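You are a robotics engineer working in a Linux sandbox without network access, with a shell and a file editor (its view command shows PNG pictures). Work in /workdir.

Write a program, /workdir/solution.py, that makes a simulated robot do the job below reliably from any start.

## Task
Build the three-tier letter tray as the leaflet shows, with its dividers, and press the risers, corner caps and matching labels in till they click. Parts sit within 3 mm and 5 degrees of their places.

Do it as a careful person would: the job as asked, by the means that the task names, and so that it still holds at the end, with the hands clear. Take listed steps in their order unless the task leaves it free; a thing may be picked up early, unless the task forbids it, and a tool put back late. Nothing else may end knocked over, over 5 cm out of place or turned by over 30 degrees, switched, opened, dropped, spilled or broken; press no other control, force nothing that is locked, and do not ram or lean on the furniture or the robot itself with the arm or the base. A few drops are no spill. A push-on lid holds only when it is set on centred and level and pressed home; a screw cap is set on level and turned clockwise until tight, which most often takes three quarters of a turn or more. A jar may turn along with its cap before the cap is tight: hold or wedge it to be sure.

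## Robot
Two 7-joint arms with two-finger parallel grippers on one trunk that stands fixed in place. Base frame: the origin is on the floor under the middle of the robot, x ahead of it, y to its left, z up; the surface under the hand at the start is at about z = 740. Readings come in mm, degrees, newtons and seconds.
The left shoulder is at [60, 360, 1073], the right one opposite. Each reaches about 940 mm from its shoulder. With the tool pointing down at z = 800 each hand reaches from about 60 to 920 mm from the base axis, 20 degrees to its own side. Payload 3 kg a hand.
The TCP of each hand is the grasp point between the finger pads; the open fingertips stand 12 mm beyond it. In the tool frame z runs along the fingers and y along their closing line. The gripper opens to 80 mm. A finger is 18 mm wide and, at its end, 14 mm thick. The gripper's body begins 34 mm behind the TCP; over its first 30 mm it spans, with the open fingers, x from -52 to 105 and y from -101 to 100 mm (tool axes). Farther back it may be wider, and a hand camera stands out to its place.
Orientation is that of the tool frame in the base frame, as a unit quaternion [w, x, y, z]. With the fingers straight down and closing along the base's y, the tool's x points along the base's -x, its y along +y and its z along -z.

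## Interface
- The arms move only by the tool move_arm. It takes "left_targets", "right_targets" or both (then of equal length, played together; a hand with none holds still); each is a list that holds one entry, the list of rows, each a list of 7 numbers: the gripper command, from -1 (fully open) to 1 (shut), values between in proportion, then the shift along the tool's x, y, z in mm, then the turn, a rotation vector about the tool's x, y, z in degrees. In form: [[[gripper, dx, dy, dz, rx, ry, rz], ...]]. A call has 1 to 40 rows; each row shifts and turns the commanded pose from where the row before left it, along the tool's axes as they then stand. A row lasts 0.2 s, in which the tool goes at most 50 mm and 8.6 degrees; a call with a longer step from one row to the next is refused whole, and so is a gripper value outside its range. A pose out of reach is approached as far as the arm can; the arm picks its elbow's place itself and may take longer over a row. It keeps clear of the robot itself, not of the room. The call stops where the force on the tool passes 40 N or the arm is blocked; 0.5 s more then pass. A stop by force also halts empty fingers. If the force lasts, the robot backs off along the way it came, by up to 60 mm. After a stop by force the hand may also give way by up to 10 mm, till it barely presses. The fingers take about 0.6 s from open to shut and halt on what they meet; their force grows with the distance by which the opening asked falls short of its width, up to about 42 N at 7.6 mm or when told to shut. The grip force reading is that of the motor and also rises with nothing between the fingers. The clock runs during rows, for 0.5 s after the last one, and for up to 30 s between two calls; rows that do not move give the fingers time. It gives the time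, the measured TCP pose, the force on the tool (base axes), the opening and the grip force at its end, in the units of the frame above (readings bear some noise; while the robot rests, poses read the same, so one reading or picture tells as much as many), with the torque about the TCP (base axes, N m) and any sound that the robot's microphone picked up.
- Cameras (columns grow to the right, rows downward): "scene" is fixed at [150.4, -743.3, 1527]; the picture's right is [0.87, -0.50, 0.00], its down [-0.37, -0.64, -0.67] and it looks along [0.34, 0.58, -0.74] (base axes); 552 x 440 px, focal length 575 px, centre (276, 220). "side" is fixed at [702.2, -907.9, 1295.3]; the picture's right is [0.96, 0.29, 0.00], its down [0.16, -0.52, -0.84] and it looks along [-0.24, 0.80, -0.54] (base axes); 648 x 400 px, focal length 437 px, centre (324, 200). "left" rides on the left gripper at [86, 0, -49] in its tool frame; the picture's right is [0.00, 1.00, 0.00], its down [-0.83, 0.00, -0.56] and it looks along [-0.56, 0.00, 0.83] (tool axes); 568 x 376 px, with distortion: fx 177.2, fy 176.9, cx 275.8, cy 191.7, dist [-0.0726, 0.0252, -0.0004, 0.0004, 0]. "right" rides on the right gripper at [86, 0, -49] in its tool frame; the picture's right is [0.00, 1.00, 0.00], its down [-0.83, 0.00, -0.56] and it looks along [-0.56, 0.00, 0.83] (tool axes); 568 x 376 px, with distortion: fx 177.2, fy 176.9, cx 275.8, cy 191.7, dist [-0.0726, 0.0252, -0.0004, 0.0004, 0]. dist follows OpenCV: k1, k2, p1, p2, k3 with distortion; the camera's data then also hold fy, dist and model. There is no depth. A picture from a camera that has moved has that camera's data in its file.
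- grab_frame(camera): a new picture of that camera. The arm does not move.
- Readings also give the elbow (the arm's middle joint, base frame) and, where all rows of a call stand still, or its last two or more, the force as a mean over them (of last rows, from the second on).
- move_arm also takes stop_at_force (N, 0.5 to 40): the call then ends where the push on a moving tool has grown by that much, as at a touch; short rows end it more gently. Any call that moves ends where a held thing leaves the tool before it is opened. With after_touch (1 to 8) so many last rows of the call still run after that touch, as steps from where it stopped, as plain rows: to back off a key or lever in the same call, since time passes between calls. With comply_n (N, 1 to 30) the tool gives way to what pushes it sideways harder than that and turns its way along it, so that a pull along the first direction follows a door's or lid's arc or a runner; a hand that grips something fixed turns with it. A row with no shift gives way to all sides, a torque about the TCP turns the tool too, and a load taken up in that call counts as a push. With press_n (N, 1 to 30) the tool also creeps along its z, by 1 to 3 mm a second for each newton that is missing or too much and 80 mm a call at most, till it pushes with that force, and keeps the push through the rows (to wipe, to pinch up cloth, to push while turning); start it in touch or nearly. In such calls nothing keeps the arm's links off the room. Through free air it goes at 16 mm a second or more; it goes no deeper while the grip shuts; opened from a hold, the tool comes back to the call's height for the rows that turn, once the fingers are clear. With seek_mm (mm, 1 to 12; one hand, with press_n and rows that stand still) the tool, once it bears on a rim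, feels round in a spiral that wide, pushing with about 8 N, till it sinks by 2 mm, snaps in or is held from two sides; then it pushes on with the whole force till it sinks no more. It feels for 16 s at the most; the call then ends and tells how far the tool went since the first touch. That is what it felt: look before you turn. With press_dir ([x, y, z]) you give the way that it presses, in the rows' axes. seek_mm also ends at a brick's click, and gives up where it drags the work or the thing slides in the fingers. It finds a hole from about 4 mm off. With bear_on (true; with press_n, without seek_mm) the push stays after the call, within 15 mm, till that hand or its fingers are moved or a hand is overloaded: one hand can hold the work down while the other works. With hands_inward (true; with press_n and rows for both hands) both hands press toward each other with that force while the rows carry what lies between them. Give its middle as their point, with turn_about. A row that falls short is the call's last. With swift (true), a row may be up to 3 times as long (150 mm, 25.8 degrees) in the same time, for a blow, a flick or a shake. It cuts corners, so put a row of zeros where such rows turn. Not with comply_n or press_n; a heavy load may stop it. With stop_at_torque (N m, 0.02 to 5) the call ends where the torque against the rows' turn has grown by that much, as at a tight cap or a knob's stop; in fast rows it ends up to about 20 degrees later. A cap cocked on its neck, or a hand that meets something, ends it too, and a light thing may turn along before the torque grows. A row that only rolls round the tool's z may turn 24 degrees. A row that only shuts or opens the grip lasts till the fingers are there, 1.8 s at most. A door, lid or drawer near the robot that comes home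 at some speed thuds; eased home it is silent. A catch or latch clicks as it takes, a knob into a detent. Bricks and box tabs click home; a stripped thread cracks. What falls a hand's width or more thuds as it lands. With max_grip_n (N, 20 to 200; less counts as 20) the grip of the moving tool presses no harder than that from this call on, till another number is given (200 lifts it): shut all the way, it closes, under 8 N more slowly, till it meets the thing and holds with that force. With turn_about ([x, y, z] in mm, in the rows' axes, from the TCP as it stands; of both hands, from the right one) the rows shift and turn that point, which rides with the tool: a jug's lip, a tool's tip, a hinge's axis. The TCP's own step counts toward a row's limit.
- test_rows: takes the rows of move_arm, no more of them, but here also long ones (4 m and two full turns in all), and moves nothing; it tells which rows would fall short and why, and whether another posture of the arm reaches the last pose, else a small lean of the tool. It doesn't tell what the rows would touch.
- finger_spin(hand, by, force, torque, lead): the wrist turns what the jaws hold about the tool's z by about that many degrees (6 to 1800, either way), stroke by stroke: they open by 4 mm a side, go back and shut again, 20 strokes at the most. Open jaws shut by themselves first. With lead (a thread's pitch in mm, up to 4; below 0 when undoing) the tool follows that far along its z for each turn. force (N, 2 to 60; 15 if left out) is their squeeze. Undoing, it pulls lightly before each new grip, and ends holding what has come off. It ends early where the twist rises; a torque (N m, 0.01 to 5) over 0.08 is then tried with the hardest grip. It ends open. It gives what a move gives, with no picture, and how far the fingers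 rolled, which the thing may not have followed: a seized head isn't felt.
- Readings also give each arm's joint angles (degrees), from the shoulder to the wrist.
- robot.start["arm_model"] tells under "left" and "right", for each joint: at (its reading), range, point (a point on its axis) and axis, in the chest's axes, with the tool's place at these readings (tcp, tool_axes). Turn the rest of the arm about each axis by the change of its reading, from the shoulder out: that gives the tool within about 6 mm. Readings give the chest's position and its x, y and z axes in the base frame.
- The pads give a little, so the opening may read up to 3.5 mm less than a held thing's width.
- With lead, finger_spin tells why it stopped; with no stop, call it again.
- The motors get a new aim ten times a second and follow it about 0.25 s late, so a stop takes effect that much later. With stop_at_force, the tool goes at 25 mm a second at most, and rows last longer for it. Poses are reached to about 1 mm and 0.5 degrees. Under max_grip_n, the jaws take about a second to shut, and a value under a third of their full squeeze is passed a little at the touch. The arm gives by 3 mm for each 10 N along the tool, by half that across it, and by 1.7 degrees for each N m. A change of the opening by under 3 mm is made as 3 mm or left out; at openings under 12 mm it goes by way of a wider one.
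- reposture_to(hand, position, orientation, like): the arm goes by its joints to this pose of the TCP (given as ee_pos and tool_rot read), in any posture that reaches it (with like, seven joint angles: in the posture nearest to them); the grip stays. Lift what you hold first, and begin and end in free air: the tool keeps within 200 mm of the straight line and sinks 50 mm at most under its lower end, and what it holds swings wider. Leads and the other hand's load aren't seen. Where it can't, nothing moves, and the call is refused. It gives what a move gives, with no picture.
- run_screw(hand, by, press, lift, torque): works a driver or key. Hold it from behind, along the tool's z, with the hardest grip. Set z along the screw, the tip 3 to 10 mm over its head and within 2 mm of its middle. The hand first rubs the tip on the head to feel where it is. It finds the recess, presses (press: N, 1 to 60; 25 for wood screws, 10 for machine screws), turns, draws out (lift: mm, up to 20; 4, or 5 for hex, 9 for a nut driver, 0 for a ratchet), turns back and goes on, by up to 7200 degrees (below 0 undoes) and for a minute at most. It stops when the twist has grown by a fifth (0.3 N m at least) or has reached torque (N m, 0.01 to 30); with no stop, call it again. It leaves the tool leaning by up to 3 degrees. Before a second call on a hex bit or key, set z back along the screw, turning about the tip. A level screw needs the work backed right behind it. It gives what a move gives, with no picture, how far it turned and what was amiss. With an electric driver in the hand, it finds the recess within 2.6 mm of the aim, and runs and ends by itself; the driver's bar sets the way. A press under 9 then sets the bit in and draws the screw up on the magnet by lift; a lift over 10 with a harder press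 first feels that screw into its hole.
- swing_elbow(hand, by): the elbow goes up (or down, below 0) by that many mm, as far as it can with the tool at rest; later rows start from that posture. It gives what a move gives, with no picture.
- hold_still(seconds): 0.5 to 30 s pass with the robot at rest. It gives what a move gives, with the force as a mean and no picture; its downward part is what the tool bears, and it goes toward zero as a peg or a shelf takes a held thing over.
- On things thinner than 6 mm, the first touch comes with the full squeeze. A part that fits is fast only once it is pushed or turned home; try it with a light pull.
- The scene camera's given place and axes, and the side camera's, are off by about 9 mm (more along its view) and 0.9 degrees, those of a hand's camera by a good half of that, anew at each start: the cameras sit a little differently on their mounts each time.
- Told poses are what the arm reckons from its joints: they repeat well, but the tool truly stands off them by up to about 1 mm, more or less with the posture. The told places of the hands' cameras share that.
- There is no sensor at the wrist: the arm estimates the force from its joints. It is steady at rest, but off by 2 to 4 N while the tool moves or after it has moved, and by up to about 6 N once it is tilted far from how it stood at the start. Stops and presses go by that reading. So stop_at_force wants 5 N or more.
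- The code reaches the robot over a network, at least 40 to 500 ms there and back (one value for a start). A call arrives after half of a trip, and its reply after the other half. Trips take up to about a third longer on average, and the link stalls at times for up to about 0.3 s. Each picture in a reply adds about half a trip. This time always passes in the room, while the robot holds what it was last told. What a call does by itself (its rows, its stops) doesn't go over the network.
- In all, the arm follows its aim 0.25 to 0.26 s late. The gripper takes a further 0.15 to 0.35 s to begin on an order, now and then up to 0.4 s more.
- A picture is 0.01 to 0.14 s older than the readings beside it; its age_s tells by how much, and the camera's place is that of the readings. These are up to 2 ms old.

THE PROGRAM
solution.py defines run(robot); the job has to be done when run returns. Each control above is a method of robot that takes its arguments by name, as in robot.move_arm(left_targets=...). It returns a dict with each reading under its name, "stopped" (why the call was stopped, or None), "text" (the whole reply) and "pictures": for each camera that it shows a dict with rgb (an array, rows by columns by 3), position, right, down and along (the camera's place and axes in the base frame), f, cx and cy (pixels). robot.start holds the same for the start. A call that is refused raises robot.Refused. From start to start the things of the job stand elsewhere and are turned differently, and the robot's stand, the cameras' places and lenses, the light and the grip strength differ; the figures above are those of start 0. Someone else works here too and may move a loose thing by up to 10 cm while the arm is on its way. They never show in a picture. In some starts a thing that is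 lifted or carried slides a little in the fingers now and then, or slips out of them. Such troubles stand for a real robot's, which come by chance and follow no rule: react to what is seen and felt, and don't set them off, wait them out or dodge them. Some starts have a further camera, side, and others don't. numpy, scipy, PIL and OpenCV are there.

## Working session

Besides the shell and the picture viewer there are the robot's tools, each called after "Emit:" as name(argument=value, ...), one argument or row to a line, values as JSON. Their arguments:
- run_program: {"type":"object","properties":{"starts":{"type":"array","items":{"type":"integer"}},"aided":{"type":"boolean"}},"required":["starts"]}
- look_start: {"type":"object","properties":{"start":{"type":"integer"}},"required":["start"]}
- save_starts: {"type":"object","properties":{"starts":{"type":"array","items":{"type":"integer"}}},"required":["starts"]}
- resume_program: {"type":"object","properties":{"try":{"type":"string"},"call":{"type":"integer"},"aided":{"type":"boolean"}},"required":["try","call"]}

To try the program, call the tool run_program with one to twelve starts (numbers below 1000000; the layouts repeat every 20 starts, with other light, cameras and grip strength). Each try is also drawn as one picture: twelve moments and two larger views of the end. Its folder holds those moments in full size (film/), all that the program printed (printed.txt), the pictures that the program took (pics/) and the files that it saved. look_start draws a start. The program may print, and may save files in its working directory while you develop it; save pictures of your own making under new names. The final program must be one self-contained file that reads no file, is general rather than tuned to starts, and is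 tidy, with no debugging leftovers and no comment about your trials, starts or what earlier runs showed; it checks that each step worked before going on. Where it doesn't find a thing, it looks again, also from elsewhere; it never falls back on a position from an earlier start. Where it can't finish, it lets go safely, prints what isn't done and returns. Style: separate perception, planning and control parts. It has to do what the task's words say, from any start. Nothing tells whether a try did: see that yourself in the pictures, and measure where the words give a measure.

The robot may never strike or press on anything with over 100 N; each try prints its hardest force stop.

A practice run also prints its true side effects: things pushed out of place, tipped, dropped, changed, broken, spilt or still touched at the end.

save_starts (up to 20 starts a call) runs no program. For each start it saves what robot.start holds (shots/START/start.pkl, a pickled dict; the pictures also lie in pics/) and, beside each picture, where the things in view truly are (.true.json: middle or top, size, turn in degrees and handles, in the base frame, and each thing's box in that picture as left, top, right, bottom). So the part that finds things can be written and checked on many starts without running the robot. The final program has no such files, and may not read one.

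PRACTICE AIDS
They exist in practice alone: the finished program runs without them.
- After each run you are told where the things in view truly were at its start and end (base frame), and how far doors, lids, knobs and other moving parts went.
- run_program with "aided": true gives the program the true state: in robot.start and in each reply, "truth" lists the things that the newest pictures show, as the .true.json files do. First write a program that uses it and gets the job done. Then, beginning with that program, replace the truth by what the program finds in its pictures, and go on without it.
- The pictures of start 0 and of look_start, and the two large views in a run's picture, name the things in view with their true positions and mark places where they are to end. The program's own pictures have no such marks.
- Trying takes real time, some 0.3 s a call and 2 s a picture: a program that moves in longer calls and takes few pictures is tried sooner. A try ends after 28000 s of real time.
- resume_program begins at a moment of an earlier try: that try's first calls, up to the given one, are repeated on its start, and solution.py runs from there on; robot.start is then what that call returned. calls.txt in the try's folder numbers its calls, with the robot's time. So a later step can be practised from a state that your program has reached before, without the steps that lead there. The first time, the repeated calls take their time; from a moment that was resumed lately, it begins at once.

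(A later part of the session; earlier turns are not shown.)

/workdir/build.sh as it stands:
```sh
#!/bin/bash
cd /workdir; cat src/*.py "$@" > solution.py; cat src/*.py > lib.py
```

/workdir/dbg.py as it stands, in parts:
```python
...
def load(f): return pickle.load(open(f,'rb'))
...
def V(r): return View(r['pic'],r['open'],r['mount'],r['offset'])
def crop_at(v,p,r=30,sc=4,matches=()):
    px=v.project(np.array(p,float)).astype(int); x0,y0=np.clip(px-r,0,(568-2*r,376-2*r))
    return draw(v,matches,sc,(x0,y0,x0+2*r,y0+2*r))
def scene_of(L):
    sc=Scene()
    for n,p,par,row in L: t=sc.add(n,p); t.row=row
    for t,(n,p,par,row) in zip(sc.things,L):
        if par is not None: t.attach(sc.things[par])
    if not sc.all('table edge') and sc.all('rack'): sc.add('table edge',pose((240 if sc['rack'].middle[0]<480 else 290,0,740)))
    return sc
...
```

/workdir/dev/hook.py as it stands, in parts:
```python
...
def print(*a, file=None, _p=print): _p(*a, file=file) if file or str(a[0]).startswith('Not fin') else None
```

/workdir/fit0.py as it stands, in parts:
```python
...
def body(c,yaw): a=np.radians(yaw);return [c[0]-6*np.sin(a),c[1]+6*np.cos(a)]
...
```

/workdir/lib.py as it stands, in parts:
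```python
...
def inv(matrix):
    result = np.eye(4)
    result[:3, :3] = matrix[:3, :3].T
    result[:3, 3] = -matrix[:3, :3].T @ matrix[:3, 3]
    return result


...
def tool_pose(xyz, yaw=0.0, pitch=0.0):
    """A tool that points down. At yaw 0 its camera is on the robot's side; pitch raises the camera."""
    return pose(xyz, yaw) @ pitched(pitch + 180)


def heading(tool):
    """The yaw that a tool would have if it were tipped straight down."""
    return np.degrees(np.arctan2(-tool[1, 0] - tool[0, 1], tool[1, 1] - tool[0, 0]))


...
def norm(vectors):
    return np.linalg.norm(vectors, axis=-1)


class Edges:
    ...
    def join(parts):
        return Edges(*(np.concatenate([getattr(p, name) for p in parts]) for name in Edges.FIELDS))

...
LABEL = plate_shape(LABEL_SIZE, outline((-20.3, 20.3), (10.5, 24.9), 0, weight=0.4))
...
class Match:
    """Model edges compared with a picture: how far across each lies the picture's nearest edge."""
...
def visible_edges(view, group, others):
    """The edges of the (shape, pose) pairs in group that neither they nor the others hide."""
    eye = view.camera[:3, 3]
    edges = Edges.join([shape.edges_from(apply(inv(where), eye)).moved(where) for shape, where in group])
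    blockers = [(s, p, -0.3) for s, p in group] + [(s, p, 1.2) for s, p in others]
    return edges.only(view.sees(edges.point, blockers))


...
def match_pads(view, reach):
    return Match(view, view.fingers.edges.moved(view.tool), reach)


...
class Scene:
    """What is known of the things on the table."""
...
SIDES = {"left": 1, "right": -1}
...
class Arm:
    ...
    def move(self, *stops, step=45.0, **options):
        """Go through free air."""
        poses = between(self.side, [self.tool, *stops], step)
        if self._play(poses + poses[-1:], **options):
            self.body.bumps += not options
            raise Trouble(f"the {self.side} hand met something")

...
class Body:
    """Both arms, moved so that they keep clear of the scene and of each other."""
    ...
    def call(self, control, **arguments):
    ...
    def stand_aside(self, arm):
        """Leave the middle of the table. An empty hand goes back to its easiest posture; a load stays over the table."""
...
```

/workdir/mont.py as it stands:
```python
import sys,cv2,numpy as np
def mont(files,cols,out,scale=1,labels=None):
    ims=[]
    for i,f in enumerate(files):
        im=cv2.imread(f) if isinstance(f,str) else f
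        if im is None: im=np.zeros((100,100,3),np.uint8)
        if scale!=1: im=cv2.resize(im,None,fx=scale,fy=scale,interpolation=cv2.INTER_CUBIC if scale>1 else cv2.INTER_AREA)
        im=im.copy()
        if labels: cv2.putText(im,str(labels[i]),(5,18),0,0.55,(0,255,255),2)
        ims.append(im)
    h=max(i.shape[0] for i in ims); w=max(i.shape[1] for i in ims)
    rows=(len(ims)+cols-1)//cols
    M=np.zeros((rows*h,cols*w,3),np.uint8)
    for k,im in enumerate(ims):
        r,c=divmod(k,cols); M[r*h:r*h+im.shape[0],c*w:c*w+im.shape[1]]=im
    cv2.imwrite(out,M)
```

```bash
cd /workdir && cat src/50_control.py src/55_lookout.py
```

```text
# ========================================================================= control

GIVE = 0.3                  # mm that the arm gives for each newton


class Arm:
    """One arm with its gripper and camera. Every move is reckoned from where the tool was last measured."""

    def __init__(self, body, side, start):
        self.body, self.side = body, side
        self.read(start)
        self.asked_opening = self.opening
        self.mount = NOMINAL_MOUNT
        self.camera_offset = start["pictures"][side]["position"] - (self.tool @ NOMINAL_MOUNT)[:3, 3]
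        self.hold = None
        self.level = None           # how the tool is turned when what it holds would rest on a table
        self.clicked = False

    @property
    def pose(self):
        """What the hand holds has the arm for its parent."""
        return self.tool

    def read(self, reply):
        w, x, y, z = reply[self.side + "_tool_rot"]
        self.tool = pose(reply[self.side + "_ee_pos"])
        self.tool[:3, :3] = Rotation.from_quat([x, y, z, w]).as_matrix()
        self.force = np.array(reply[self.side + "_force"])
        self.opening = reply[self.side + "_opening"]

    def _rows(self, poses):
        command = float(np.clip(1 - self.asked_opening / 40, -1, 1))
        return [[command, *map(float, untwist(inv(a) @ b))] for a, b in zip([self.tool] + poses, poses)]

    def _play(self, poses, **options):
        """Send the poses as rows; give whether a force cut them short."""
        rows = self._rows(poses)
        for first in range(0, len(rows), 40):
            reply = self.body.call("move_arm", **{self.side + "_targets": [rows[first:first + 40]]}, **options)
            self.clicked |= any(sound in (reply.get("heard") or "") for sound in ("snap", "click"))
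            if "left the tool" in (reply["stopped"] or ""):
                raise Trouble("the part slipped out of the fingers")
            if "out of reach" in reply["text"]:
                raise OutOfReach(f"the {self.side} arm fell short")
            if reply["stopped"]:
                return True
        return False

    def can_follow(self, stops):
        rows = self._rows(between(self.side, [self.tool, *stops], 200.0, 40.0))
        return "fall short" not in self.body.call("test_rows", **{self.side + "_targets": [rows[:40]]})["text"]

    def move(self, *stops, step=45.0, **options):
        """Go through free air."""
        poses = between(self.side, [self.tool, *stops], step)
        if self._play(poses + poses[-1:], **options):
            self.body.bumps += not options
            raise Trouble(f"the {self.side} hand met something")

    def reposture(self, goal, like):
        x, y, z, w = Rotation.from_matrix(goal[:3, :3]).as_quat()
        self.body.call("reposture_to", hand=self.side, position=goal[:3, 3].tolist(), orientation=[w, x, y, z], like=like)

    def settle_at(self, goal, tolerance):
        """Come down to a pose in small steps, each of which makes up for what the last one fell short."""
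        self.move(raised(goal, 4), step=5.0, stop_at_force=10)
        unloaded = self.force[2]
        for height in (2.5, 1.5, 0.7, 0, 0.7, 0, 0.7, 0):
            self.move(raised(goal, height))
            if self.force[2] > unloaded + 8:
                return self.ease_off()
            if height < 1 and norm(difference(goal, self.tool)[:2]) < tolerance:
                break

    def touch(self, depth):
        """Creep down by at most depth; give whether something stopped the tool."""
        return self._play(between(self.side, [self.tool, raised(self.tool, -depth)], 1.0), stop_at_force=5.0)

    def press(self, force):
        """Push straight down and ease off again."""
        self._play([self.tool] * 10, press_n=force, press_dir=(-self.tool[2, :3]).tolist())
        self.ease_off()

    def ease_off(self, more=0.0):
        self._play([raised(self.tool, 0.9 * GIVE * max(self.force[2], 0) + more)] * 2)

    def grip(self, opening):
        self.asked_opening = opening
        self._play([self.tool])

    def look(self):
        picture = self.body.call("grab_frame", camera=self.side)["pictures"][self.side]
        return View(picture, self.opening, self.mount, self.camera_offset)


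class Body:
    """Both arms, moved so that they keep clear of the scene and of each other."""

    def __init__(self, robot, scene):
        self.robot, self.scene = robot, scene
        self.arms = {side: Arm(self, side, robot.start) for side in SIDES}
        self.bumps = 0              # how often a hand has met something where there should have been free air

    def call(self, control, **arguments):
        try:
            reply = getattr(self.robot, control)(**arguments)
        except self.robot.Refused as refusal:
            raise Trouble(f"{control} was refused: {refusal}") from refusal
        for arm in self.arms.values():
            if arm.side + "_ee_pos" in reply:
                arm.read(reply)
        return reply

    def load(self, arm):
        return next((thing for thing in self.scene.things if thing.parent is arm), None)

    def check_loads(self):
        """Note it if a hand has lost what it held."""
        for arm in self.arms.values():
            part = self.load(arm)
            if part and arm.opening < 0.4 * min(arm.hold.width, 7):
                part.attach(None)
                part.pose = levelled(part.pose, TABLE_Z)
                part.sure = False

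    def obstacles(self, arm):
        return Obstacles([(thing.shape, thing.pose) for thing in self.scene.things if thing.root.parent is not arm])

    def travel(self, arm, goal):
        load = self.load(arm)
        arm.move(*self.obstacles(arm).route(arm.side, arm.tool, goal, max(arm.opening, arm.asked_opening),
                                            load and (load.shape, load.local)))

    def stand_aside(self, arm):
        """Leave the middle of the table. An empty hand goes back to its easiest posture; a load stays over the table."""
        side = SIDES[arm.side]
        if self.load(arm):
            self.travel(arm, shifted(arm.tool, (450, 400 * side, 1000) - arm.tool[:3, 3]))
            return
        rest = tool_pose((390, 610 * side, 1050), 35 * side)
        if norm(difference(rest, arm.tool)) > 10:
            clear = backed_off(arm.tool, 120 * (norm(lean(arm.tool)) > 30))
            with contextlib.suppress(OutOfReach):
                arm.move(clear, at_height(clear, max(1000, clear[2, 3])), rest)
            arm.reposture(rest, [-35, -20, 0, 143, 0, 57, 0])

    def free(self, side):
        """Get the other arm out of the way of this one."""
        self.stand_aside(self.arms[OPPOSITE[side]])
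        return self.arms[side]

    def can_do(self, part, plan):
        """Whether the arms, standing aside, can follow a plan."""
        def over(tool):
            return at_height(tool, max(tool[2, 3] + 60, 950))

        arm, grasp, goal = self.arms[plan.side], part.pose @ plan.hold.tool, plan.goal @ plan.hold.tool
        if not arm.can_follow([at_height(grasp, arm.tool[2, 3]), grasp, over(grasp), over(goal), goal]):
            return False
        if plan.second is None:
            return True
        taking = plan.goal @ plan.second.tool
        return self.arms[OPPOSITE[plan.side]].can_follow([backed_off(taking, 150), taking])


# ====================================================================== looking about

# Where a camera looks from: x, y (to the arm's own side), z, the tool's yaw (likewise) and the opening.
TOUR = [(470, 450, 1060, 0, 80), (430, 230, 1060, 0, 30), (490, 90, 1050, -90, 80),
        (540, 190, 990, 0, 50), (350, 190, 990, 0, 80)]
SECOND_TOUR = [(380, 400, 1000, -30, 80), (560, 370, 1000, 20, 50), (450, 290, 970, -90, 80),
               (560, 60, 1010, -20, 80), (370, 30, 1010, -40, 30)]

FAINT = 0.75                # a part that shows this clearly will do if no better one is found


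class Lookout:
    """Takes the hands' cameras where they are needed and keeps the scene up to date."""

    def __init__(self, body):
        self.body, self.scene = body, body.scene

    def view_from(self, arm, tool):
        self.body.travel(arm, self.body.obstacles(arm).clear_height(arm.side, tool, 80))
        arm.move(arm.tool)
        return arm.look()

    def free_arms(self):
        return [arm for arm in self.body.arms.values() if not self.body.load(arm)]

    def tour(self, stops):
        """Views of the whole table, by side."""
        views = {}
        for arm in self.free_arms():
            self.body.free(arm.side)
            side, views[arm.side] = SIDES[arm.side], []
            for x, y, z, yaw, arm.asked_opening in stops:
                views[arm.side].append(self.view_from(arm, viewpoint((x, y * side, z), yaw * side)))
        return views

    def overlook(self, point):
        """Three views of the table round a point."""
        arm = self.body.free(min(self.free_arms(), key=lambda a: norm(shoulder(a.side) - point)).side)
        arm.asked_opening, side = 80, SIDES[arm.side]
        return [self.view_from(arm, viewpoint((np.clip(point[0] + dx, 350, 560),
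                                               side * np.clip(side * point[1] + dy, -150, 480), z), yaw * side))
                for dx, dy, z, yaw in ((-50, -40, 1060, 0), (20, 60, 1040, -80), (50, -20, 1020, -20))]

    def survey(self):
        """Calibrate the cameras and find everything."""
        for arm in self.body.arms.values():
            self.body.stand_aside(arm)
        views = {side: [] for side in SIDES}
        for stops in (TOUR, SECOND_TOUR):
            for side, new in self.tour(stops).items():
                if not views[side]:
                    self.body.arms[side].mount, _ = find_mount(new)
                views[side] += new
            self.take_stock(views)
            if not self.scene.missing():
                break
        for name in self.scene.missing():
            if INVENTORY[name][0] not in SMALL:
                raise Lost(f"the {name} is not to be found")
        self.scene.bare = bare_spots(self.scene, views["left"] + views["right"])

    def take_stock(self, views):
        scene, everywhere = self.scene, views["left"] + views["right"]
        for _ in range(2):
            if len(scene.all("tray") + scene.all("rack")) < 5:
                find_trays(scene, everywhere)
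                find_racks(scene, everywhere)
                for side, arm in self.body.arms.items():
                    arm.mount, _ = calibrate_on(scene, views[side])
        if not scene.all("table edge"):
            find_table_edge(scene, everywhere)
        for rack in scene.all("rack"):
            find_rack_contents(scene, rack, everywhere)
        if scene.all("rack") and not scene.all("leaflet"):
            find_leaflet(scene, everywhere)
        find_caps(scene, everywhere)
        for cap in scene.strays():
            if not cap.sure and self.inspect(cap) < 1:
                scene.things.remove(cap)

    def widening_views(self, point):
        """Views of the place round a point, then of the whole table, then of the whole table from elsewhere."""
        yield self.overlook(point)
        for stops in (TOUR, SECOND_TOUR):
            yield sum(self.tour(stops).values(), [])

    def relocate(self, thing):
        """Find a tray or a rack again that is no longer where it was."""
        find = find_loose_tray if thing.shape in TRAYS and thing not in self.scene.stack() else find_moved
        thing.sure = any(find(self.scene, thing, views) for views in self.widening_views(thing.middle))
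        if not thing.sure:
            raise Lost(f"the {thing.name} is not to be found")

    def inspect(self, part):
        """Look at a small part from close by and note how it rests. Give how clearly it shows: from 1 on it is sure."""
        def reachable(side, tool):
            return self.body.arms[side].can_follow([at_height(tool, max(tool[2, 3], 980)), tool])

        views, clearness, part.sure = [], 0, False
        for side, tool in close_viewpoints(self.scene, part, reachable):
            arm = self.body.free(side)
            arm.asked_opening = 80
            views.append(self.view_from(arm, tool))
        if views and part.parent is not None:
            refit(self.scene, part.parent, views)
            clearness = all(stands_at(self.scene, part.shape, part.pose, [view]) for view in views)
        elif views:
            merit, where = (fit_cap if part.shape is CAP else fit_fallen)(self.scene, part, views)
            clearness = merit / (0.6 if part.shape is CAP else 0.45)
            if clearness > FAINT:
                part.pose = where
        part.sure = clearness >= 1
        return clearness

    def look_for(self, name, last, steps):
        """Find a small part, last seen near a point, and add it to the scene. It may also have dropped into a seat."""
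        scene, shape, tried = self.scene, INVENTORY[name][0], []
        for width, views in enumerate(self.widening_views(last)):
            self.check_stands(views)
            seats = [(rack, seat) for rack in scene.all("rack") for kind, seat in empty_seats(scene, rack) if kind is shape]
            seats += [(scene[s.tray], raised(s.seat, 1)) for s in steps if (s.name, s.tray) == (name, steps[0].tray)]
            places = likely_places(scene, Thing(name, shape, pose(last)), views)[:4]
            spots = np.array([last] + [apply(where, shape.middle) for where in places])[:, :2]
            seats = [(stand, seat) for stand, seat in seats
                     if (width == 2 or norm((stand.pose @ seat)[:2, 3] - spots).min() < 30)
                     and stands_at(scene, shape, stand.pose @ seat, views, 0.3)]
            for stand, where in seats + [(None, where) for where in places]:
                part = Thing(name, shape, where, stand)
                if all(norm(part.middle - other.middle) > 20 for _, other in tried if other.parent is stand):
                    with contextlib.suppress(OutOfReach):
                        tried.append((self.inspect(part), part))
                    if part.sure:
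                        return scene.things.append(part)
        clearness, part = best_of(tried + [(0, None)])
        if clearness > FAINT:
            part.sure = True
            scene.things.append(part)

    def check_stands(self, views):
        """Bring the poses of the trays and racks that these views show up to date."""
        for thing in self.scene.all("tray") + self.scene.all("rack"):
            if not any(t.parent is thing for t in self.scene.all("tray")):
                near = best_views(views, thing.shape, thing.pose, 2)
                if near and near[0].sees(apply(thing.pose, thing.shape.wires[::9])).mean() > 0.7:
                    if not refit(self.scene, thing, near):
                        find_moved(self.scene, thing, near)

    def catch_up(self, steps):
        """Look again for whatever is not sure to be where it was, large things first, and for what the next step lacks."""
        for thing in sorted(self.scene.things, key=lambda thing: thing.shape in SMALL):
            if not thing.sure and thing.shape in SMALL:
                self.scene.things.remove(thing)
                self.look_for(thing.name, thing.middle, steps)
            elif not thing.sure:
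                self.relocate(thing)
        if not self.scene.spare(steps[0].name):
            self.look_for(steps[0].name, np.array([*TABLE_MIDDLE, TABLE_Z]), steps)
        if not self.scene.spare(steps[0].name):
            raise Lost(f"the {steps[0].name} is not to be found")

    def confirm(self, arm, part):
        """Look at a part from just over its hold; give whether it is there, and bring its pose up to date."""
        view = arm.look()
        if part.shape is CAP and part.parent is None:
            merit, where = fit_cap(self.scene, part, [view])
            part.sure = merit > 0.7
            if part.sure:
                part.pose = where
        elif part.parent is None or part.shape in TRAYS:
            part.sure = refit(self.scene, part, [view])
        elif refit(self.scene, part.parent, [view]):
            part.sure = stands_at(self.scene, part.shape, part.pose, [view], 0.3)
        else:
            part.parent.sure = False
            return False
        return part.sure
```

```bash
cd /workdir && cat dev/hook.py dev/drops.py && cat t54.py t59.py t61.py && cat dbg.py | head -80
```

```text
import pickle, time, sys, traceback, os
np.set_printoptions(precision=2, suppress=True, linewidth=200)
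JOB, CALLS, CUR = [], [0], {}
def dump_scene(scene):
    return [(t.name, t.pose, scene.things.index(t.parent) if t.parent in scene.things else None, t.row) for t in scene.things]
def say(*a): print(f'[{CALLS[0]}]', *a, file=open('log.txt', 'a'))
def wrap_(owner, name):
    def deco(new):
        old = owner[name] if isinstance(owner, dict) else getattr(owner, name)
        f = lambda *a, **k: new(old, *a, **k)
        if isinstance(owner, dict): owner[name] = f
        else: setattr(owner, name, f)
    return deco
G = globals()
@wrap_(Body, 'call')
def _(old, self, n, **k):
    CALLS[0] += 1; rep = old(self, n, **k)
    if 'left_ft_torque' in rep: CUR['rep'] = rep
    if 'truth' in rep: CUR['truth'] = rep['truth']
    if n == 'grab_frame':
        arm = self.arms[k['camera']]
        by = [f.name for f in traceback.extract_stack() if f.name not in ('<lambda>', '_')][-6:]
        pickle.dump(dict(pic=rep['pictures'][arm.side], open=arm.opening, mount=arm.mount, offset=arm.camera_offset, side=arm.side, call=CALLS[0], scene=dump_scene(self.scene), truth=rep.get('truth'), by=by), open(f'v{CALLS[0]:04d}.pkl', 'wb'))
    elif n == 'test_rows':
        if 'short' in rep['text']: say('  test', rep['text'][:200])
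    else:
        print(CALLS[0], n, *[np.round(np.r_[rep[h + '_ee_pos'], rep[h + '_joint angles']]).astype(int).tolist() for h in SIDES if h + '_ee_pos' in rep], file=open('joints.txt', 'a'))
        extra = [l for l in rep['text'].split('\n') if l and not l.startswith(('stops so', 'left_', 'right_', 'time_s', 'chest', 'left joints', 'right joints', 'truth'))]
        if extra and not (k.get('stop_at_force') == 5.0 and len(extra) == 1 and 'stopped' in extra[0]): say('  #', str(extra)[:260])
    return rep
@wrap_(Job, '__init__')
def _(old, self, robot): JOB[:] = [self]; old(self, robot)
@wrap_(Trouble, '__init__')
def _(old, self, *a): say('TROUBLE', *a); old(self, *a)
@wrap_(Lost, '__init__')
def _(old, self, *a): say('TROUBLE LOST', *a); old(self, *a)
@wrap_(G, 'locate')
def _(old, *a, **k): CUR['fit'] = old(*a, **k); return CUR['fit']
@wrap_(G, 'refit')
def _(old, scene, thing, *a, **k):
    p = thing.pose; r = old(scene, thing, *a, **k); f = CUR['fit']; say('  refit', thing.name, difference(thing.pose, p), f'{f.score:.2f} {f.support:.0f}'); return r
@wrap_(G, 'fit_in_hand')
def _(old, part, *a): r = old(part, *a); CUR.setdefault('hand', []).append(r[0]); say('  inhand', part.name, difference(r[1], part.pose), f'{r[0].score:.2f} {r[0].support:.0f}') if len(a[2]) == 1 else 0; return r
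@wrap_(G, 'refit_held')
def _(old, scene, part, view):
    CUR['hand'] = []; p = part.local; r = old(scene, part, view); f = CUR['hand'][0]; say('  held', part.name, difference(part.local, p), f'{f.score:.2f} {f.support:.0f} {max(f.score for f in CUR["hand"]):.2f}', r); return r
@wrap_(G, 'fit_cap')
def _(old, *a): r = old(*a); say('  cap', round(r[0], 2), r[1][:3, 3], 'tilt', round(tilt_of(r[1])), 'yaw', round(yaw_of(r[1] @ pitched(-tilt_of(r[1]))))); return r
@wrap_(G, 'fit_fallen')
def _(old, scene, part, *a): r = old(scene, part, *a); say('  fallen', part.name, round(r[0], 2), apply(r[1], part.shape.middle), 'z', r[1][:3, 2], 'x', r[1][:3, 0]); return r
@wrap_(G, 'likely_places')
def _(old, scene, part, *a): r = old(scene, part, *a); say('  likely', [apply(w, part.shape.middle).round().tolist() for w in r[:4]]); return r
@wrap_(Job, 'pick')
def _(old, self, part, plan):
    p, g = part.pose, part.pose @ plan.hold.tool
    say('PICK', part.name, p[:3, 3].round(), plan.side, 'hd', round(heading(g)), 'lean', round(norm(lean(g))), 'w', plan.hold.width, 'cost', round(plan.cost, 1), 'HANDOVER' * bool(plan.second), 'cpu', round(time.process_time()))
    return old(self, part, plan)
@wrap_(Job, 'close_on')
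def _(old, self, arm, part, hold):
    e = untwist(inv(part.pose @ hold.tool) @ arm.tool)[:3]
    CUR['e'] = e; return old(self, arm, part, hold)
@wrap_(Arm, 'grip')
def _(old, self, w): old(self, w); say('  closed', self.opening, CUR.get('e')) if w == 0 else 0
@wrap_(Job, 'set_down')
def _(old, self, arm, part, goal): say('SETDOWN', part.name, goal[:3, 3].round()); return old(self, arm, part, goal)
@wrap_(Job, 'insert')
def _(old, self, arm, part, tray, seat):
    CUR.update(part=part, tray=tray, seat=seat)
    try: r = old(self, arm, part, tray, seat); say('DONE', part.name); return r
    finally: CUR.pop('part')
def yawoff(arm): return round((difference(CUR['part'].pose, CUR['tray'].pose @ CUR['seat'])[5] + 90) % 180 - 90, 2) if 'part' in CUR else 0
def off(arm):
    return pose(yaw=heading(arm.tool))[:3, :3].T @ (CUR['part'].pose[:3, 3] - (CUR['tray'].pose @ CUR['seat'])[:3, 3]) if 'part' in CUR else arm.tool[:3, 3]
@wrap_(Arm, 'touch')
def _(old, self, *a): b = off(self); q = CUR['rep'][self.side + '_ft_torque']; y = yawoff(self); r = old(self, *a); say('  touch', b, '->', off(self), 'lean', round(norm(lean(self.tool))), r, 'yaw', y, yawoff(self), 'T', (np.array(CUR['rep'][self.side + '_ft_torque']) - q) @ self.tool[:3, :3]); return r
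@wrap_(Arm, 'press')
def _(old, self, *a): old(self, *a); say('  press', a, self.clicked, off(self))
def save_state(job):
    T = job.scene.things
    st = dict(things=[(t.name, t.local, T.index(t.parent) if t.parent in T else None, t.row, t.fitted, t.sure) for t in T], bare=job.scene.bare, steps=len(job.steps),
              arms={s: (a.mount, a.camera_offset, a.asked_opening) for s, a in job.body.arms.items()}, call=CALLS[0])
    pickle.dump(st, open(f'state{CALLS[0]:04d}.pkl', 'wb'))
def load_scene(scene, st):
    for n, local, par, row, fitted, sure in st['things']:
        t = scene.add(n, local); t.row, t.fitted, t.sure = row, fitted, sure
    for t, e in zip(scene.things, st['things']): t.parent = None if e[2] is None else scene.things[e[2]]
    scene.bare = st['bare']; return scene
def load_state(job, st):
    load_scene(job.scene, st); job.steps = STEPS[len(STEPS) - st['steps']:]
    for s, a in job.body.arms.items(): a.mount, a.camera_offset, a.asked_opening = st['arms'][s]
    CALLS[0] = st['call']
@wrap_(Lookout, 'catch_up')
def _(old, self, step): save_state(JOB[0]); return old(self, step)
@wrap_(G, 'sits_level')
def _(old, scene, tray, view):
    fit = Fit([(tray.shape, SELF)], tray.pose, [view], (2, 2, 4, 3, 3, 1), COARSE, scene.apart_from(tray)); c = [(*k, 30) for k in CORNERS]
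    say('  level', (apply(fit.pose, c) - apply(tray.pose, c))[:, 2], round(fit.score, 2)); return old(scene, tray, view)
@wrap_(G, 'find_loose_tray')
def _(old, scene, tray, views): r = old(scene, tray, views); say('  loose', tray.name, r, tray.middle, 'tilt', round(tilt_of(tray.pose)), 'yaw', round(yaw_of(tray.pose))); return r
@wrap_(Job, 'slide_stack')
def _(old, self, part): p = self.scene['teal tray'].middle; old(self, part); say('TROUBLE SLID', (self.scene['teal tray'].middle - p).round()[:2])

@wrap_(G, 'stands_at')
def _(old, *a): r = old(*a); say('  stands_at', a[2][:3, 3].round(), r) if len(a) > 4 and (a[4] == 0.33 or r and len(a[3]) > 1) else 0; return r

def print(*a, file=None, _p=print): _p(*a, file=file) if file or str(a[0]).startswith('Not fin') else None

# dev only: let go of parts on purpose during a carry, to practise recovery
DROP = dict(riser=0.12, label=0.3, cap=0.2, divider=0.3, tray=0.3)
@wrap_(Job, '__init__')
def _(old, self, robot):
    old(self, robot); CUR['rng'] = np.random.default_rng(int(abs(robot.start['pictures']['left']['rgb'].astype(int).sum())) + globals().get('SALT', 0)); CUR['dropped'] = set()
@wrap_(Job, 'pick')
def _(old, self, part, plan):
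    CUR['drop'] = len(self.steps) not in CUR['dropped'] and CUR['rng'].random() < DROP[part.name.split()[-1]]
    CUR['dropped'].add(len(self.steps)); return old(self, part, plan)
@wrap_(Body, 'travel')
def _(old, self, arm, goal):
    load = self.load(arm)
    if not (load and CUR.get('drop')): return old(self, arm, goal)
    CUR['drop'] = False
    poses = between(arm.side, [arm.tool, *self.obstacles(arm).route(arm.side, arm.tool, goal, arm.opening, (load.shape, load.local))], 45.0)
    k = int(CUR['rng'].integers(1, len(poses))); poses = (poses + poses[-1:] * 3)[:k + 2]
    rows = arm._rows(poses)
    for r in rows[k - 1:]: r[0] = 1 - (arm.hold.width + 14) / 40
    for first in range(0, len(rows), 40): self.call('move_arm', **{arm.side + '_targets': [rows[first:first + 40]]})
    say('TROUBLE DROP', load.name, poses[k][:3, 3].round())
    arm.move(raised(arm.tool, 30)); arm.grip(0); raise Trouble('let go on purpose')
@wrap_(Job, 'do')
def _(old, self, step):
    try: old(self, step)
    except Lost:
        if 'tray' in step.name: raise
        say('TROUBLE SKIP', step.name)
        for p in [p for p in self.scene.strays() if p.name == step.name][:1]: self.scene.things.remove(p)
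from dbg import *
import sys,glob
ims=[]
for a in sys.argv[1:]:
    s,c=a.split(':'); r=load(glob.glob(f'runs/0*_start{s}/v{int(c):04d}.pkl')[-1]); v=V(r); sc=scene_of(r['scene'])
    part=min([t for t in sc.things if t.shape is LABEL],key=lambda t:norm(t.middle-v.tool[:3,3]))
    tray=sc[part.name.split()[0]+' tray']; refit(sc,tray,[v],5)
    m=Match(v,own_edges(v,LABEL,part.pose),1.5); m2=Match(v,visible_edges(v,[(tray.shape,tray.pose)],[(LABEL,part.pose)]),1.5)
    c=part.middle-(0,0,12)
    ims.append(np.vstack([crop_at(v,c,45,5),crop_at(v,c,45,5,[m,m2])]))
cv2.imwrite('v/a.png',np.hstack(ims))
import glob,re,numpy as np
np.set_printoptions(precision=2,suppress=True,linewidth=200)
for f in sorted(glob.glob('runs/02[45]*/log.txt')):
    cur=None
    for l in open(f):
        m=re.match(r'\[(\d+)\] PICK (\w+) label .*? (\w+) hd (\S+) lean (\S+) w (\S+) cost \S+ (\w*)',l)
        if 'PICK' in l: cur=dict(c=m[1],col=m[2],side=m[3],lean=m[5],acc=np.zeros(6),t=[],first=None) if m and float(m[6])<5 and m[7]!='HANDOVER' else None
        if not cur: continue
        if ' held ' in l:
            cur['acc']=cur['acc']+np.array(re.search(r'\[(.*?)\]',l[8:])[1].split(),float)
        if 'touch' in l and 'yaw' in l:
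            z=re.findall(r'\[(.*?)\]',l[7:]); cur['t'].append((cur['acc'].copy(),np.array(z[1].split(),float),float(l.split('yaw')[1].split()[1])))
        if 'DONE' in l or 'does not find' in l:
            a,o,y=cur['t'][0]; a2,o2,y2=cur['t'][-1]
            print(f[5:8],f[14:17],cur['col'][:4],cur['side'][0],'l'+cur['lean'],'n',len(cur['t']),'first y/roll/yaw',a[[1,3,5]],'x,z',a[[0,2]],'off',o,'| last',*([a2[[1,3,5]],o2] if len(cur['t'])>1 else []),'FAIL'*('DONE' not in l)); cur=None
# lateral play of the pads against that of the held part
from dbg import *
import glob,re
from multiprocessing import Pool
def pads(v,free=(0.02,1.5,0.02,0.01,0.01,0.01)):
    y=np.zeros(6)
    for reach in (4,3,2,1.5):
        m=Match(v,v.fingers.edges.moved(v.tool@twist(y)),reach)
        y=y+solve_robustly(m.jacobian(v.tool),m.offset,m.weight,reach,y,free)
    return y[1], m.agreeing/m.share.sum()
def go(f):
    out=[]; cur=None
    for l in open(f):
        m=re.match(r'\[(\d+)\] PICK (.*?) \[.*? (\w+) hd (\S+) lean (\S+) w (\S+) cost \S+ (\w*)',l)
        if m: cur=(m[3][0],m[2]) if m[7]!='HANDOVER' and float(m[6])<18 else None
        if cur and re.match(r'\[\d+\]   held ',l):
            c=int(l[1:l.index(']')]); d=np.array(re.search(r'\[(.*?)\]',l[8:])[1].split(),float)
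            out.append((f[14:17],c,*cur,d[1],d[3],d[5],*pads(V(load(f[:-7]+f'v{c:04d}.pkl'))))); cur=None
    return out
if __name__=='__main__':
    R=sum(Pool(2).map(go,sorted(glob.glob('runs/02[45]*/log.txt'))),[])
    for k in ('riser','cap','teal label','orange label','cream label','divider','orange tray','cream tray'):
        a=np.array([r[4:] for r in R if r[3]==k])
        print(k,len(a),'sd part y %.2f pads %.2f diff %.2f mean %.2f corr %.2f roll %.2f yaw %.2f padscore %.2f min %.2f'%(a[:,0].std(),a[:,3].std(),(a[:,0]-a[:,3]).std(),(a[:,0]-a[:,3]).mean(),np.corrcoef(a[:,0],a[:,3])[0,1],a[:,1].std(),a[:,2].std(),a[:,4].mean(),a[:,4].min()))
    for r in R:
        if 'label' in r[3] and (abs(r[4])>0.6 or abs(r[7])>0.6): print(r[:4],np.round(r[4:],2))
from lib import *
import pickle
from mont import mont
np.set_printoptions(precision=2,suppress=True,linewidth=170)
def load(f): return pickle.load(open(f,'rb'))
def draw(view,matches,sc=3,crop=None):
    im=cv2.resize(np.ascontiguousarray(view.image.astype(np.uint8)[:,:,::-1]),None,fx=sc,fy=sc,interpolation=cv2.INTER_CUBIC)
    for m in matches:
        for p,o,c in zip(m.pixel,m.offset,m.contrast):
            cv2.circle(im,tuple(np.round(((p+.5)*sc-.5)*16).astype(int)),14,(0,255,0) if abs(o)<.7 and c>6 else (255,0,255),-1,cv2.LINE_AA,4)
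    if crop=='auto':
        p=np.vstack([m.pixel for m in matches]);lo=np.maximum(p.min(0)-10,0);hi=p.max(0)+10;crop=(*lo.astype(int),*hi.astype(int))
    if crop: im=im[int(crop[1]*sc):int(crop[3]*sc),int(crop[0]*sc):int(crop[2]*sc)]
    return im
def V(r): return View(r['pic'],r['open'],r['mount'],r['offset'])
def crop_at(v,p,r=30,sc=4,matches=()):
    px=v.project(np.array(p,float)).astype(int); x0,y0=np.clip(px-r,0,(568-2*r,376-2*r))
    return draw(v,matches,sc,(x0,y0,x0+2*r,y0+2*r))
def scene_of(L):
    sc=Scene()
    for n,p,par,row in L: t=sc.add(n,p); t.row=row
    for t,(n,p,par,row) in zip(sc.things,L):
        if par is not None: t.attach(sc.things[par])
    if not sc.all('table edge') and sc.all('rack'): sc.add('table edge',pose((240 if sc['rack'].middle[0]<480 else 290,0,740)))
    return sc
def state_scene(f):
    st=load(f); scene=Scene()
    for n, local, par, row, fitted, sure in st['things']:
        t = scene.add(n, local); t.row, t.fitted, t.sure = row, fitted, sure
    for t, e in zip(scene.things, st['things']): t.parent = None if e[2] is None else scene.things[e[2]]
    if not scene.all('table edge'): scene.add('table edge',pose((240 if scene['rack'].middle[0]<480 else 290,0,740)))
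    scene.bare = st['bare']; return scene, STEPS[len(STEPS) - st['steps']:]
```

```bash
cd /workdir && python t59.py | cut -c1-200
```

```text
024 102 teal l l0 n 5 first y/roll/yaw [-0.73 -0.44 -0.58] x,z [-0.23 -0.3 ] off [ 0.17 -0.19  8.42] | last [-0.72 -0.63 -1.02] [0.29 0.39 7.25] 
024 102 crea l l0 n 1 first y/roll/yaw [-1.41 -0.3  -0.36] x,z [ 0.1  -0.06] off [0.1  0.72 7.47] | last 
024 103 crea l l24 n 1 first y/roll/yaw [-0.04  0.14  1.04] x,z [0.49 0.62] off [0.21 0.38 1.44] | last 
024 108 oran r l0 n 2 first y/roll/yaw [ 0.28 -0.22 -0.13] x,z [0.16 0.05] off [ 0.9  -0.52  7.65] | last [-0.02 -0.18 -0.01] [-0.18 -0.23  1.64] 
024 110 crea l l0 n 1 first y/roll/yaw [-0.24  0.03  0.26] x,z [0.2  0.28] off [0.21 0.33 7.32] | last 
024 111 crea l l0 n 3 first y/roll/yaw [0.73 0.15 0.38] x,z [0.12 1.65] off [0.88 0.82 6.35] | last [ 0.97  0.4  -0.03] [ 0.92 -0.32  5.69] 
024 113 crea l l0 n 1 first y/roll/yaw [-0.3   0.27  0.01] x,z [0.49 0.57] off [ 0.42 -0.19  6.73] | last 
024 114 crea l l24 n 1 first y/roll/yaw [ 0.19 -0.32 -0.44] x,z [-0.25 -0.38] off [0.03 0.22 7.54] | last 
024 116 crea l l0 n 1 first y/roll/yaw [-0.27  0.55  0.11] x,z [0.37 0.43] off [0.27 0.5  7.07] | last 
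024 117 crea l l0 n 1 first y/roll/yaw [-0.28 -0.55 -0.72] x,z [0.33 0.35] off [0.05 0.03 0.96] | last 
024 118 crea l l24 n 2 first y/roll/yaw [-0.02  0.88 -1.12] x,z [0.36 0.68] off [-0.62 -0.09  7.53] | last [ 0.53  0.03 -1.53] [0.79 0.94 7.25] 
024 119 crea l l0 n 1 first y/roll/yaw [-0.43  0.23  0.19] x,z [0.3  0.34] off [0.1  0.03 0.76] | last 
025 200 teal l l0 n 1 first y/roll/yaw [ 0.09 -0.31 -0.33] x,z [-0.16 -0.25] off [0.36 0.35 7.95] | last 
025 200 oran r l0 n 1 first y/roll/yaw [-0.13  0.55  0.48] x,z [0.27 0.25] off [0.19 0.02 6.75] | last 
025 201 teal l l0 n 1 first y/roll/yaw [ 0.12 -0.37  0.1 ] x,z [-0.2  -0.21] off [-0.18  0.75  7.31] | last 
025 204 teal l l0 n 1 first y/roll/yaw [-0.63  0.37  0.24] x,z [0.14 0.  ] off [0.49 0.06 7.59] | last 
025 205 teal l l0 n 1 first y/roll/yaw [ 0.01 -0.41 -0.23] x,z [-0.01 -0.18] off [-0.27  0.39  7.28] | last 
025 205 oran r l0 n 2 first y/roll/yaw [ 1.96  0.19 -0.65] x,z [ 0.46 -1.16] off [ 0.5  -0.27  8.77] | last [ 2.2   0.36 -0.28] [0.09 0.33 1.32] 
025 206 teal l l12 n 1 first y/roll/yaw [-0.22 -0.06 -0.02] x,z [-0.1  -0.09] off [-0.47  0.35  1.56] | last 
025 206 crea l l0 n 1 first y/roll/yaw [ 0.49 -0.1  -0.19] x,z [0.03 0.15] off [0.16 0.45 1.05] | last 
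025 207 teal l l0 n 1 first y/roll/yaw [-0.23 -0.12 -0.35] x,z [-0.09 -0.19] off [0.16 0.08 8.09] | last 
025 207 oran r l0 n 1 first y/roll/yaw [-0.07 -0.18 -0.04] x,z [0.36 0.42] off [-0.02  0.05  2.88] | last 
025 207 crea l l0 n 14 first y/roll/yaw [-1.22  1.22  1.18] x,z [0.36 0.4 ] off [0.29 0.29 7.77] | last [-0.89  1.03  1.15] [-1.8  -0.21  7.22] FAIL
025 207 crea l l0 n 14 first y/roll/yaw [-1.02  1.33  1.14] x,z [0.29 0.29] off [0.1  0.27 8.22] | last [-1.27  0.98  1.63] [-2.26 -0.3   7.29] FAIL
025 207 crea l l0 n 14 first y/roll/yaw [-0.85  1.38  1.18] x,z [0.15 0.14] off [-0.01  0.13  8.28] | last [-1.16  0.96  1.76] [-2.01 -0.03  7.14] FAIL
025 207 crea l l0 n 1 first y/roll/yaw [ 0.37 -0.17 -0.49] x,z [-0.06 -0.07] off [0.02 0.17 1.7 ] | last 
025 209 teal l l0 n 1 first y/roll/yaw [ 0.45 -0.77 -0.62] x,z [0.25 0.23] off [ 0.34 -0.67  8.06] | last 
025 209 oran r l0 n 1 first y/roll/yaw [-0.38  0.69  0.93] x,z [ 0.1  -0.04] off [ 0.48 -0.28  7.34] | last 
025 212 teal l l0 n 1 first y/roll/yaw [-0.16 -0.02 -0.08] x,z [0.31 0.33] off [-0.13  0.06  6.88] | last 
025 212 oran r l0 n 1 first y/roll/yaw [ 0.09  0.13 -0.42] x,z [0.09 0.07] off [ 0.02 -0.02  6.93] | last 
025 212 crea l l0 n 2 first y/roll/yaw [-0.91  0.93  1.01] x,z [0.39 0.5 ] off [0.3  0.54 7.81] | last [-0.6   0.64  1.17] [-0.13 -0.22  6.4 ] 
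025 215 teal l l0 n 1 first y/roll/yaw [-0.06  0.23  0.36] x,z [0.61 0.68] off [ 0.53 -0.18  0.92] | last 
025 215 oran r l0 n 1 first y/roll/yaw [ 0.06 -0.35 -0.09] x,z [0.14 0.24] off [0.03 0.13 1.26] | last 
```

```bash
cd /workdir && grep -n -A14 "PICK orange label" runs/025_start205/log.txt | cut -c1-170 | head -60; echo; grep -n -A12 "PICK cream label" runs/024_start102/log.txt | cut -c1-170 | head -30
```

```text
89:[299] PICK orange label [ 320. -186.  746.] right hd 0 lean 0 w 4.1 cost 0.3  cpu 50
90-[301]   refit rack [ 0.42 -0.2   0.    0.    0.    0.02] 0.83 492
91-[310]   closed 4.3 [ 0.44 -0.08 -0.4 ]
92-[313]   held orange label [ 0.46  1.96 -1.16  0.19  1.32 -0.65] 0.22 63 0.74 True
93-[313]   refit orange tray [-1.43 -0.02  0.    0.    0.    0.09] 0.76 285
94-[324]   touch [ 0.4  -0.27  9.27] -> [ 0.5  -0.27  8.77] lean 2 True yaw -0.18 -0.18 T [ 0.04 -0.26 -0.05]
95-[326]   press (12,) False [ 1.37 -0.09  8.58]
96-[329]   held orange label [-0.17  0.24 -0.13  0.17 -0.18  0.37] 0.67 114 0.67 True
97-[329]   refit orange tray [-0.23 -0.    0.    0.    0.   -0.01] 0.78 256
98-[337]   touch [ 0.24 -0.    9.32] -> [0.09 0.33 1.32] lean 2 True yaw -0.21 -0.21 T [-0.15  0.24  0.07]
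99-[338]   # ['heard: snap']
100-[339]   press (18,) True [-0.15 -0.09 -0.31]
101-[342]   refit orange tray [ 0.01 -0.03  0.    0.    0.    0.08] 0.67 420
102-[342] DONE orange label
103-[345] PICK riser [ 423. -133.  754.] right hd 60 lean 12 w 13.1 cost 3.5  cpu 54

169:[548] PICK cream label [405. 278. 746.] left hd -4 lean 0 w 4.1 cost 1.5  cpu 87
170-[550]   refit rack [-0.27  0.07  0.    0.    0.    0.02] 0.80 620
171-[555]   closed 4.3 [ 0.06  0.27 -0.3 ]
172-[558]   held cream label [ 0.1  -1.41 -0.06 -0.3   0.46 -0.36] 0.72 125 0.72 True
173-[558]   refit cream tray [-1.15  0.52  0.    0.    0.   -0.  ] 0.87 345
174-[566]   touch [-0.18  0.21  9.47] -> [0.1  0.72 7.47] lean 0 True yaw -0.04 -0.04 T [ 0.07  0.12 -0.03]
175-[568]   press (12,) False [0.12 0.35 1.57]
176-[569]   # ['heard: snap']
177-[570]   press (18,) True [0.11 0.56 0.56]
178-[573]   refit cream tray [ 0.36 -0.34  0.    0.    0.    0.05] 0.72 465
179-[573] DONE cream label
180-[576] PICK cap [ 630. -155.  747.] right hd -15 lean 0 w 16.7 cost 3.7  cpu 90
181-[578]   cap 0.97 [ 629.15 -154.75  747.21] tilt 0 yaw 0
```

```bash
cd /workdir && cat > t62.py <<'E'
# zoomed crops of a label between the pads, with the mechanical pose drawn
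from dbg import *
import sys,glob
ims=[]
for a in sys.argv[1:]:
    s,c=a.split(':'); r=load(glob.glob(f'runs/0*_start{s}/v{int(c):04d}.pkl')[-1]); v=V(r); sc=scene_of(r['scene'])
    part=min([t for t in sc.things if t.shape is LABEL],key=lambda t:norm(t.middle-v.tool[:3,3]))
    m=Match(v,visible_edges(v,[(LABEL,part.pose)],()),1.5); m2=match_pads(v,1.5)
    c=part.middle
    ims.append(np.vstack([crop_at(v,c,42,6),crop_at(v,c,42,6,[m,m2])]))
cv2.imwrite('v/a.png',np.hstack(ims))
E
grep -n "PICK cream label" -A3 runs/025_start207/log.txt | cut -c1-150 | head; python t62.py 205:313 102:558 207:506
```

```text
164:[496] PICK cream label [402. 177. 746.] left hd 0 lean 0 w 4.1 cost 0.0  cpu 97
165-[498]   refit rack [-0.8  -0.73  0.    0.    0.   -0.01] 0.96 709
166-[503]   closed 4.1 [ 0.23 -0.39 -0.9 ]
167-[506]   held cream label [ 0.36 -1.22  0.4   1.22  0.11  1.18] 0.83 155 0.83 True
--
230:[728] PICK cream label [381. 332. 740.] left hd 0 lean 0 w 4.1 cost 0.2  cpu 111
231-[730]   refit cream label [-0.15  0.12  0.    0.   -0.    0.56] 0.91 222
232-[737]   closed 4.1 [ 0.17 -0.47 -0.97]
233-[740]   held cream label [ 0.29 -1.02  0.29  1.33  0.16  1.14] 0.84 152 0.84 True
--
```

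View /workdir/v/a.png

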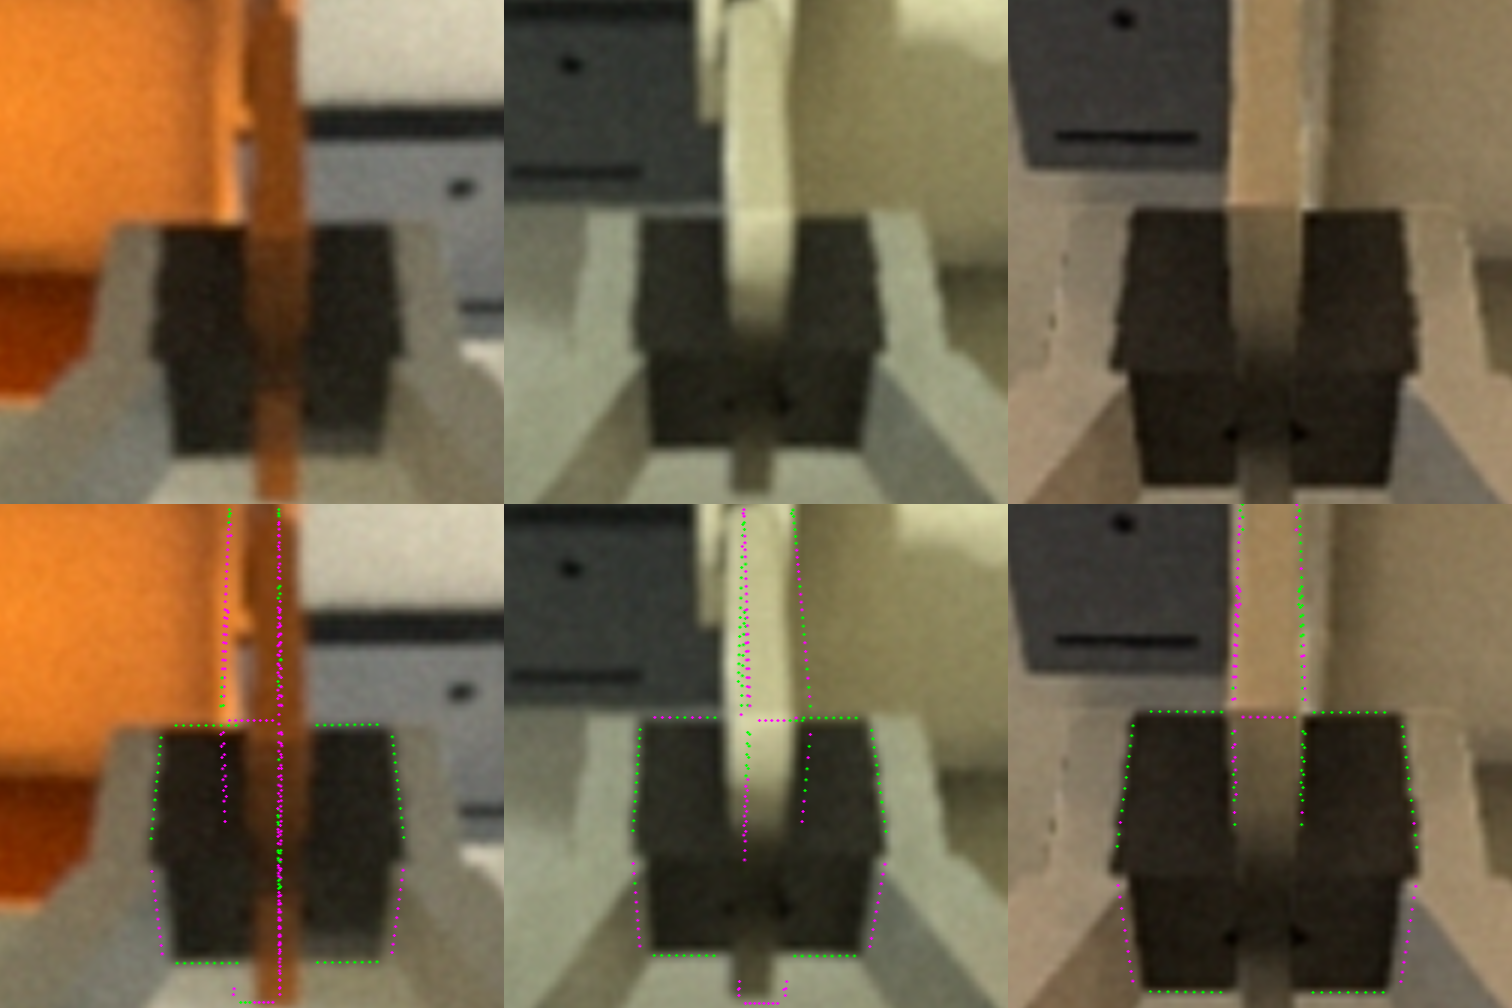

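```bash
cd /workdir && cat > t63.py <<'E'
# believed y of a just-picked part in the view's tool frame (should be 0)
from dbg import *
import glob,re
R=[]
for f in sorted(glob.glob('runs/02[45]*/log.txt')):
    cur=None
    for l in open(f):
        m=re.match(r'\[(\d+)\] PICK (.*?) \[.*? (\w+) hd (\S+) lean (\S+) w (\S+) cost \S+ (\w*)',l)
        if m: cur=(m[3][0],m[2]) if m[7]!='HANDOVER' and float(m[6])<18 and 'tray' not in m[2] else None
        if cur and re.match(r'\[\d+\]   held ',l):
            c=int(l[1:l.index(']')]); r=load(f[:-7]+f'v{c:04d}.pkl'); v=V(r)
            p=min([p for n,p,_,_ in r['scene'] if n==cur[1]],key=lambda p:norm(p[:3,3]-v.tool[:3,3]))
            loc=inv(v.tool)@p
            R.append((f[14:17],c,cur[0],cur[1],loc[1,3],np.degrees(loc[1,2]),heading(v.tool),r['offset']@v.tool[:3,1],r['pic'].get('age_s'),r['offset'])); cur=None
a=np.array([r[4:9] for r in R],float)
print(len(a),'sd y',a[:,0].std(),'roll',a[:,1].std())
for s in ('102','205','207'):
  for side in 'lr':
    q=[r for r in R if r[0]==s and r[2]==side]
    if q: print(s,side,q[0][9]); print('   ',' '.join(f'{r[4]:.2f}@{r[6]:.0f}' for r in q))
E
python t63.py
```

```text
315 sd y 0.3998623978898396 roll 0.0746248297959448
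102 l [ 2.2  0.2 -1.7]
    1.33@-90 1.15@-120 0.28@-30 0.50@-165 0.44@-30 0.57@-166 1.27@-90 0.22@-16 0.43@-31 1.49@-91
102 r [ 1.    0.57 -0.1 ]
    -0.02@28 0.10@104 -0.07@164 -0.04@-166 -0.35@149 -0.22@89
205 l [0.1 0.7 0. ]
    0.31@-165 -0.36@-33 0.29@-92 0.39@-167 0.20@178
205 r [ 2.   1.  -2.9]
    -0.30@177 -0.71@28 -2.23@88 -2.09@58 -2.12@87
207 l [-0.6  -0.84 -0.33]
    -0.46@-121 0.31@-90 0.14@179 -0.32@-90 -0.24@-75 0.31@-30 0.04@-90 -0.17@-90 -0.40@-90 -0.33@-90 -0.36@-90 -0.29@-89
207 r [-0.8  -0.83 -0.1 ]
    -0.12@163 -0.24@89 -0.36@180 -0.42@165 0.05@90 0.09@30 -0.39@90 -0.12@90
```

```bash
cd /workdir && cat > dev/offs.py <<'E'

import pickle
def run(robot):
    sc = Scene(); body = Body(robot, sc); out = []
    def told(side, p=None):
        p = p or body.call('grab_frame', camera=side)['pictures'][side]
        t = np.eye(4); t[:3, :3] = np.c_[p['right'], p['down'], p['along']]; t[:3, 3] = p['position']; return t
    for side, arm in body.arms.items():
        out.append((side, 'start', arm.tool, told(side, robot.start['pictures'][side]), arm.tool, told(side)))
    for arm in body.arms.values(): body.stand_aside(arm)
    for side, arm in body.arms.items():
        s = SIDES[side]
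        for x, y, z, yaw, pitch in ((450, 300, 1000, 0, 0), (450, 100, 1000, -90, 0), (450, 100, 950, -160, 0), (560, 0, 950, -90, 20), (380, 300, 950, 60, 0), (450, 400, 1000, 0, -20)):
            arm.move(tool_pose((x, y * s, z), yaw * s, pitch)); a = arm.tool; c = told(side)
            body.call('hold_still', seconds=1.0); out.append((side, 'move', a, c, arm.tool, told(side)))
        body.stand_aside(arm)
    pickle.dump(out, open('offs.pkl', 'wb'))
E
./build.sh dev/offs.py
```

```text
(no output)
```

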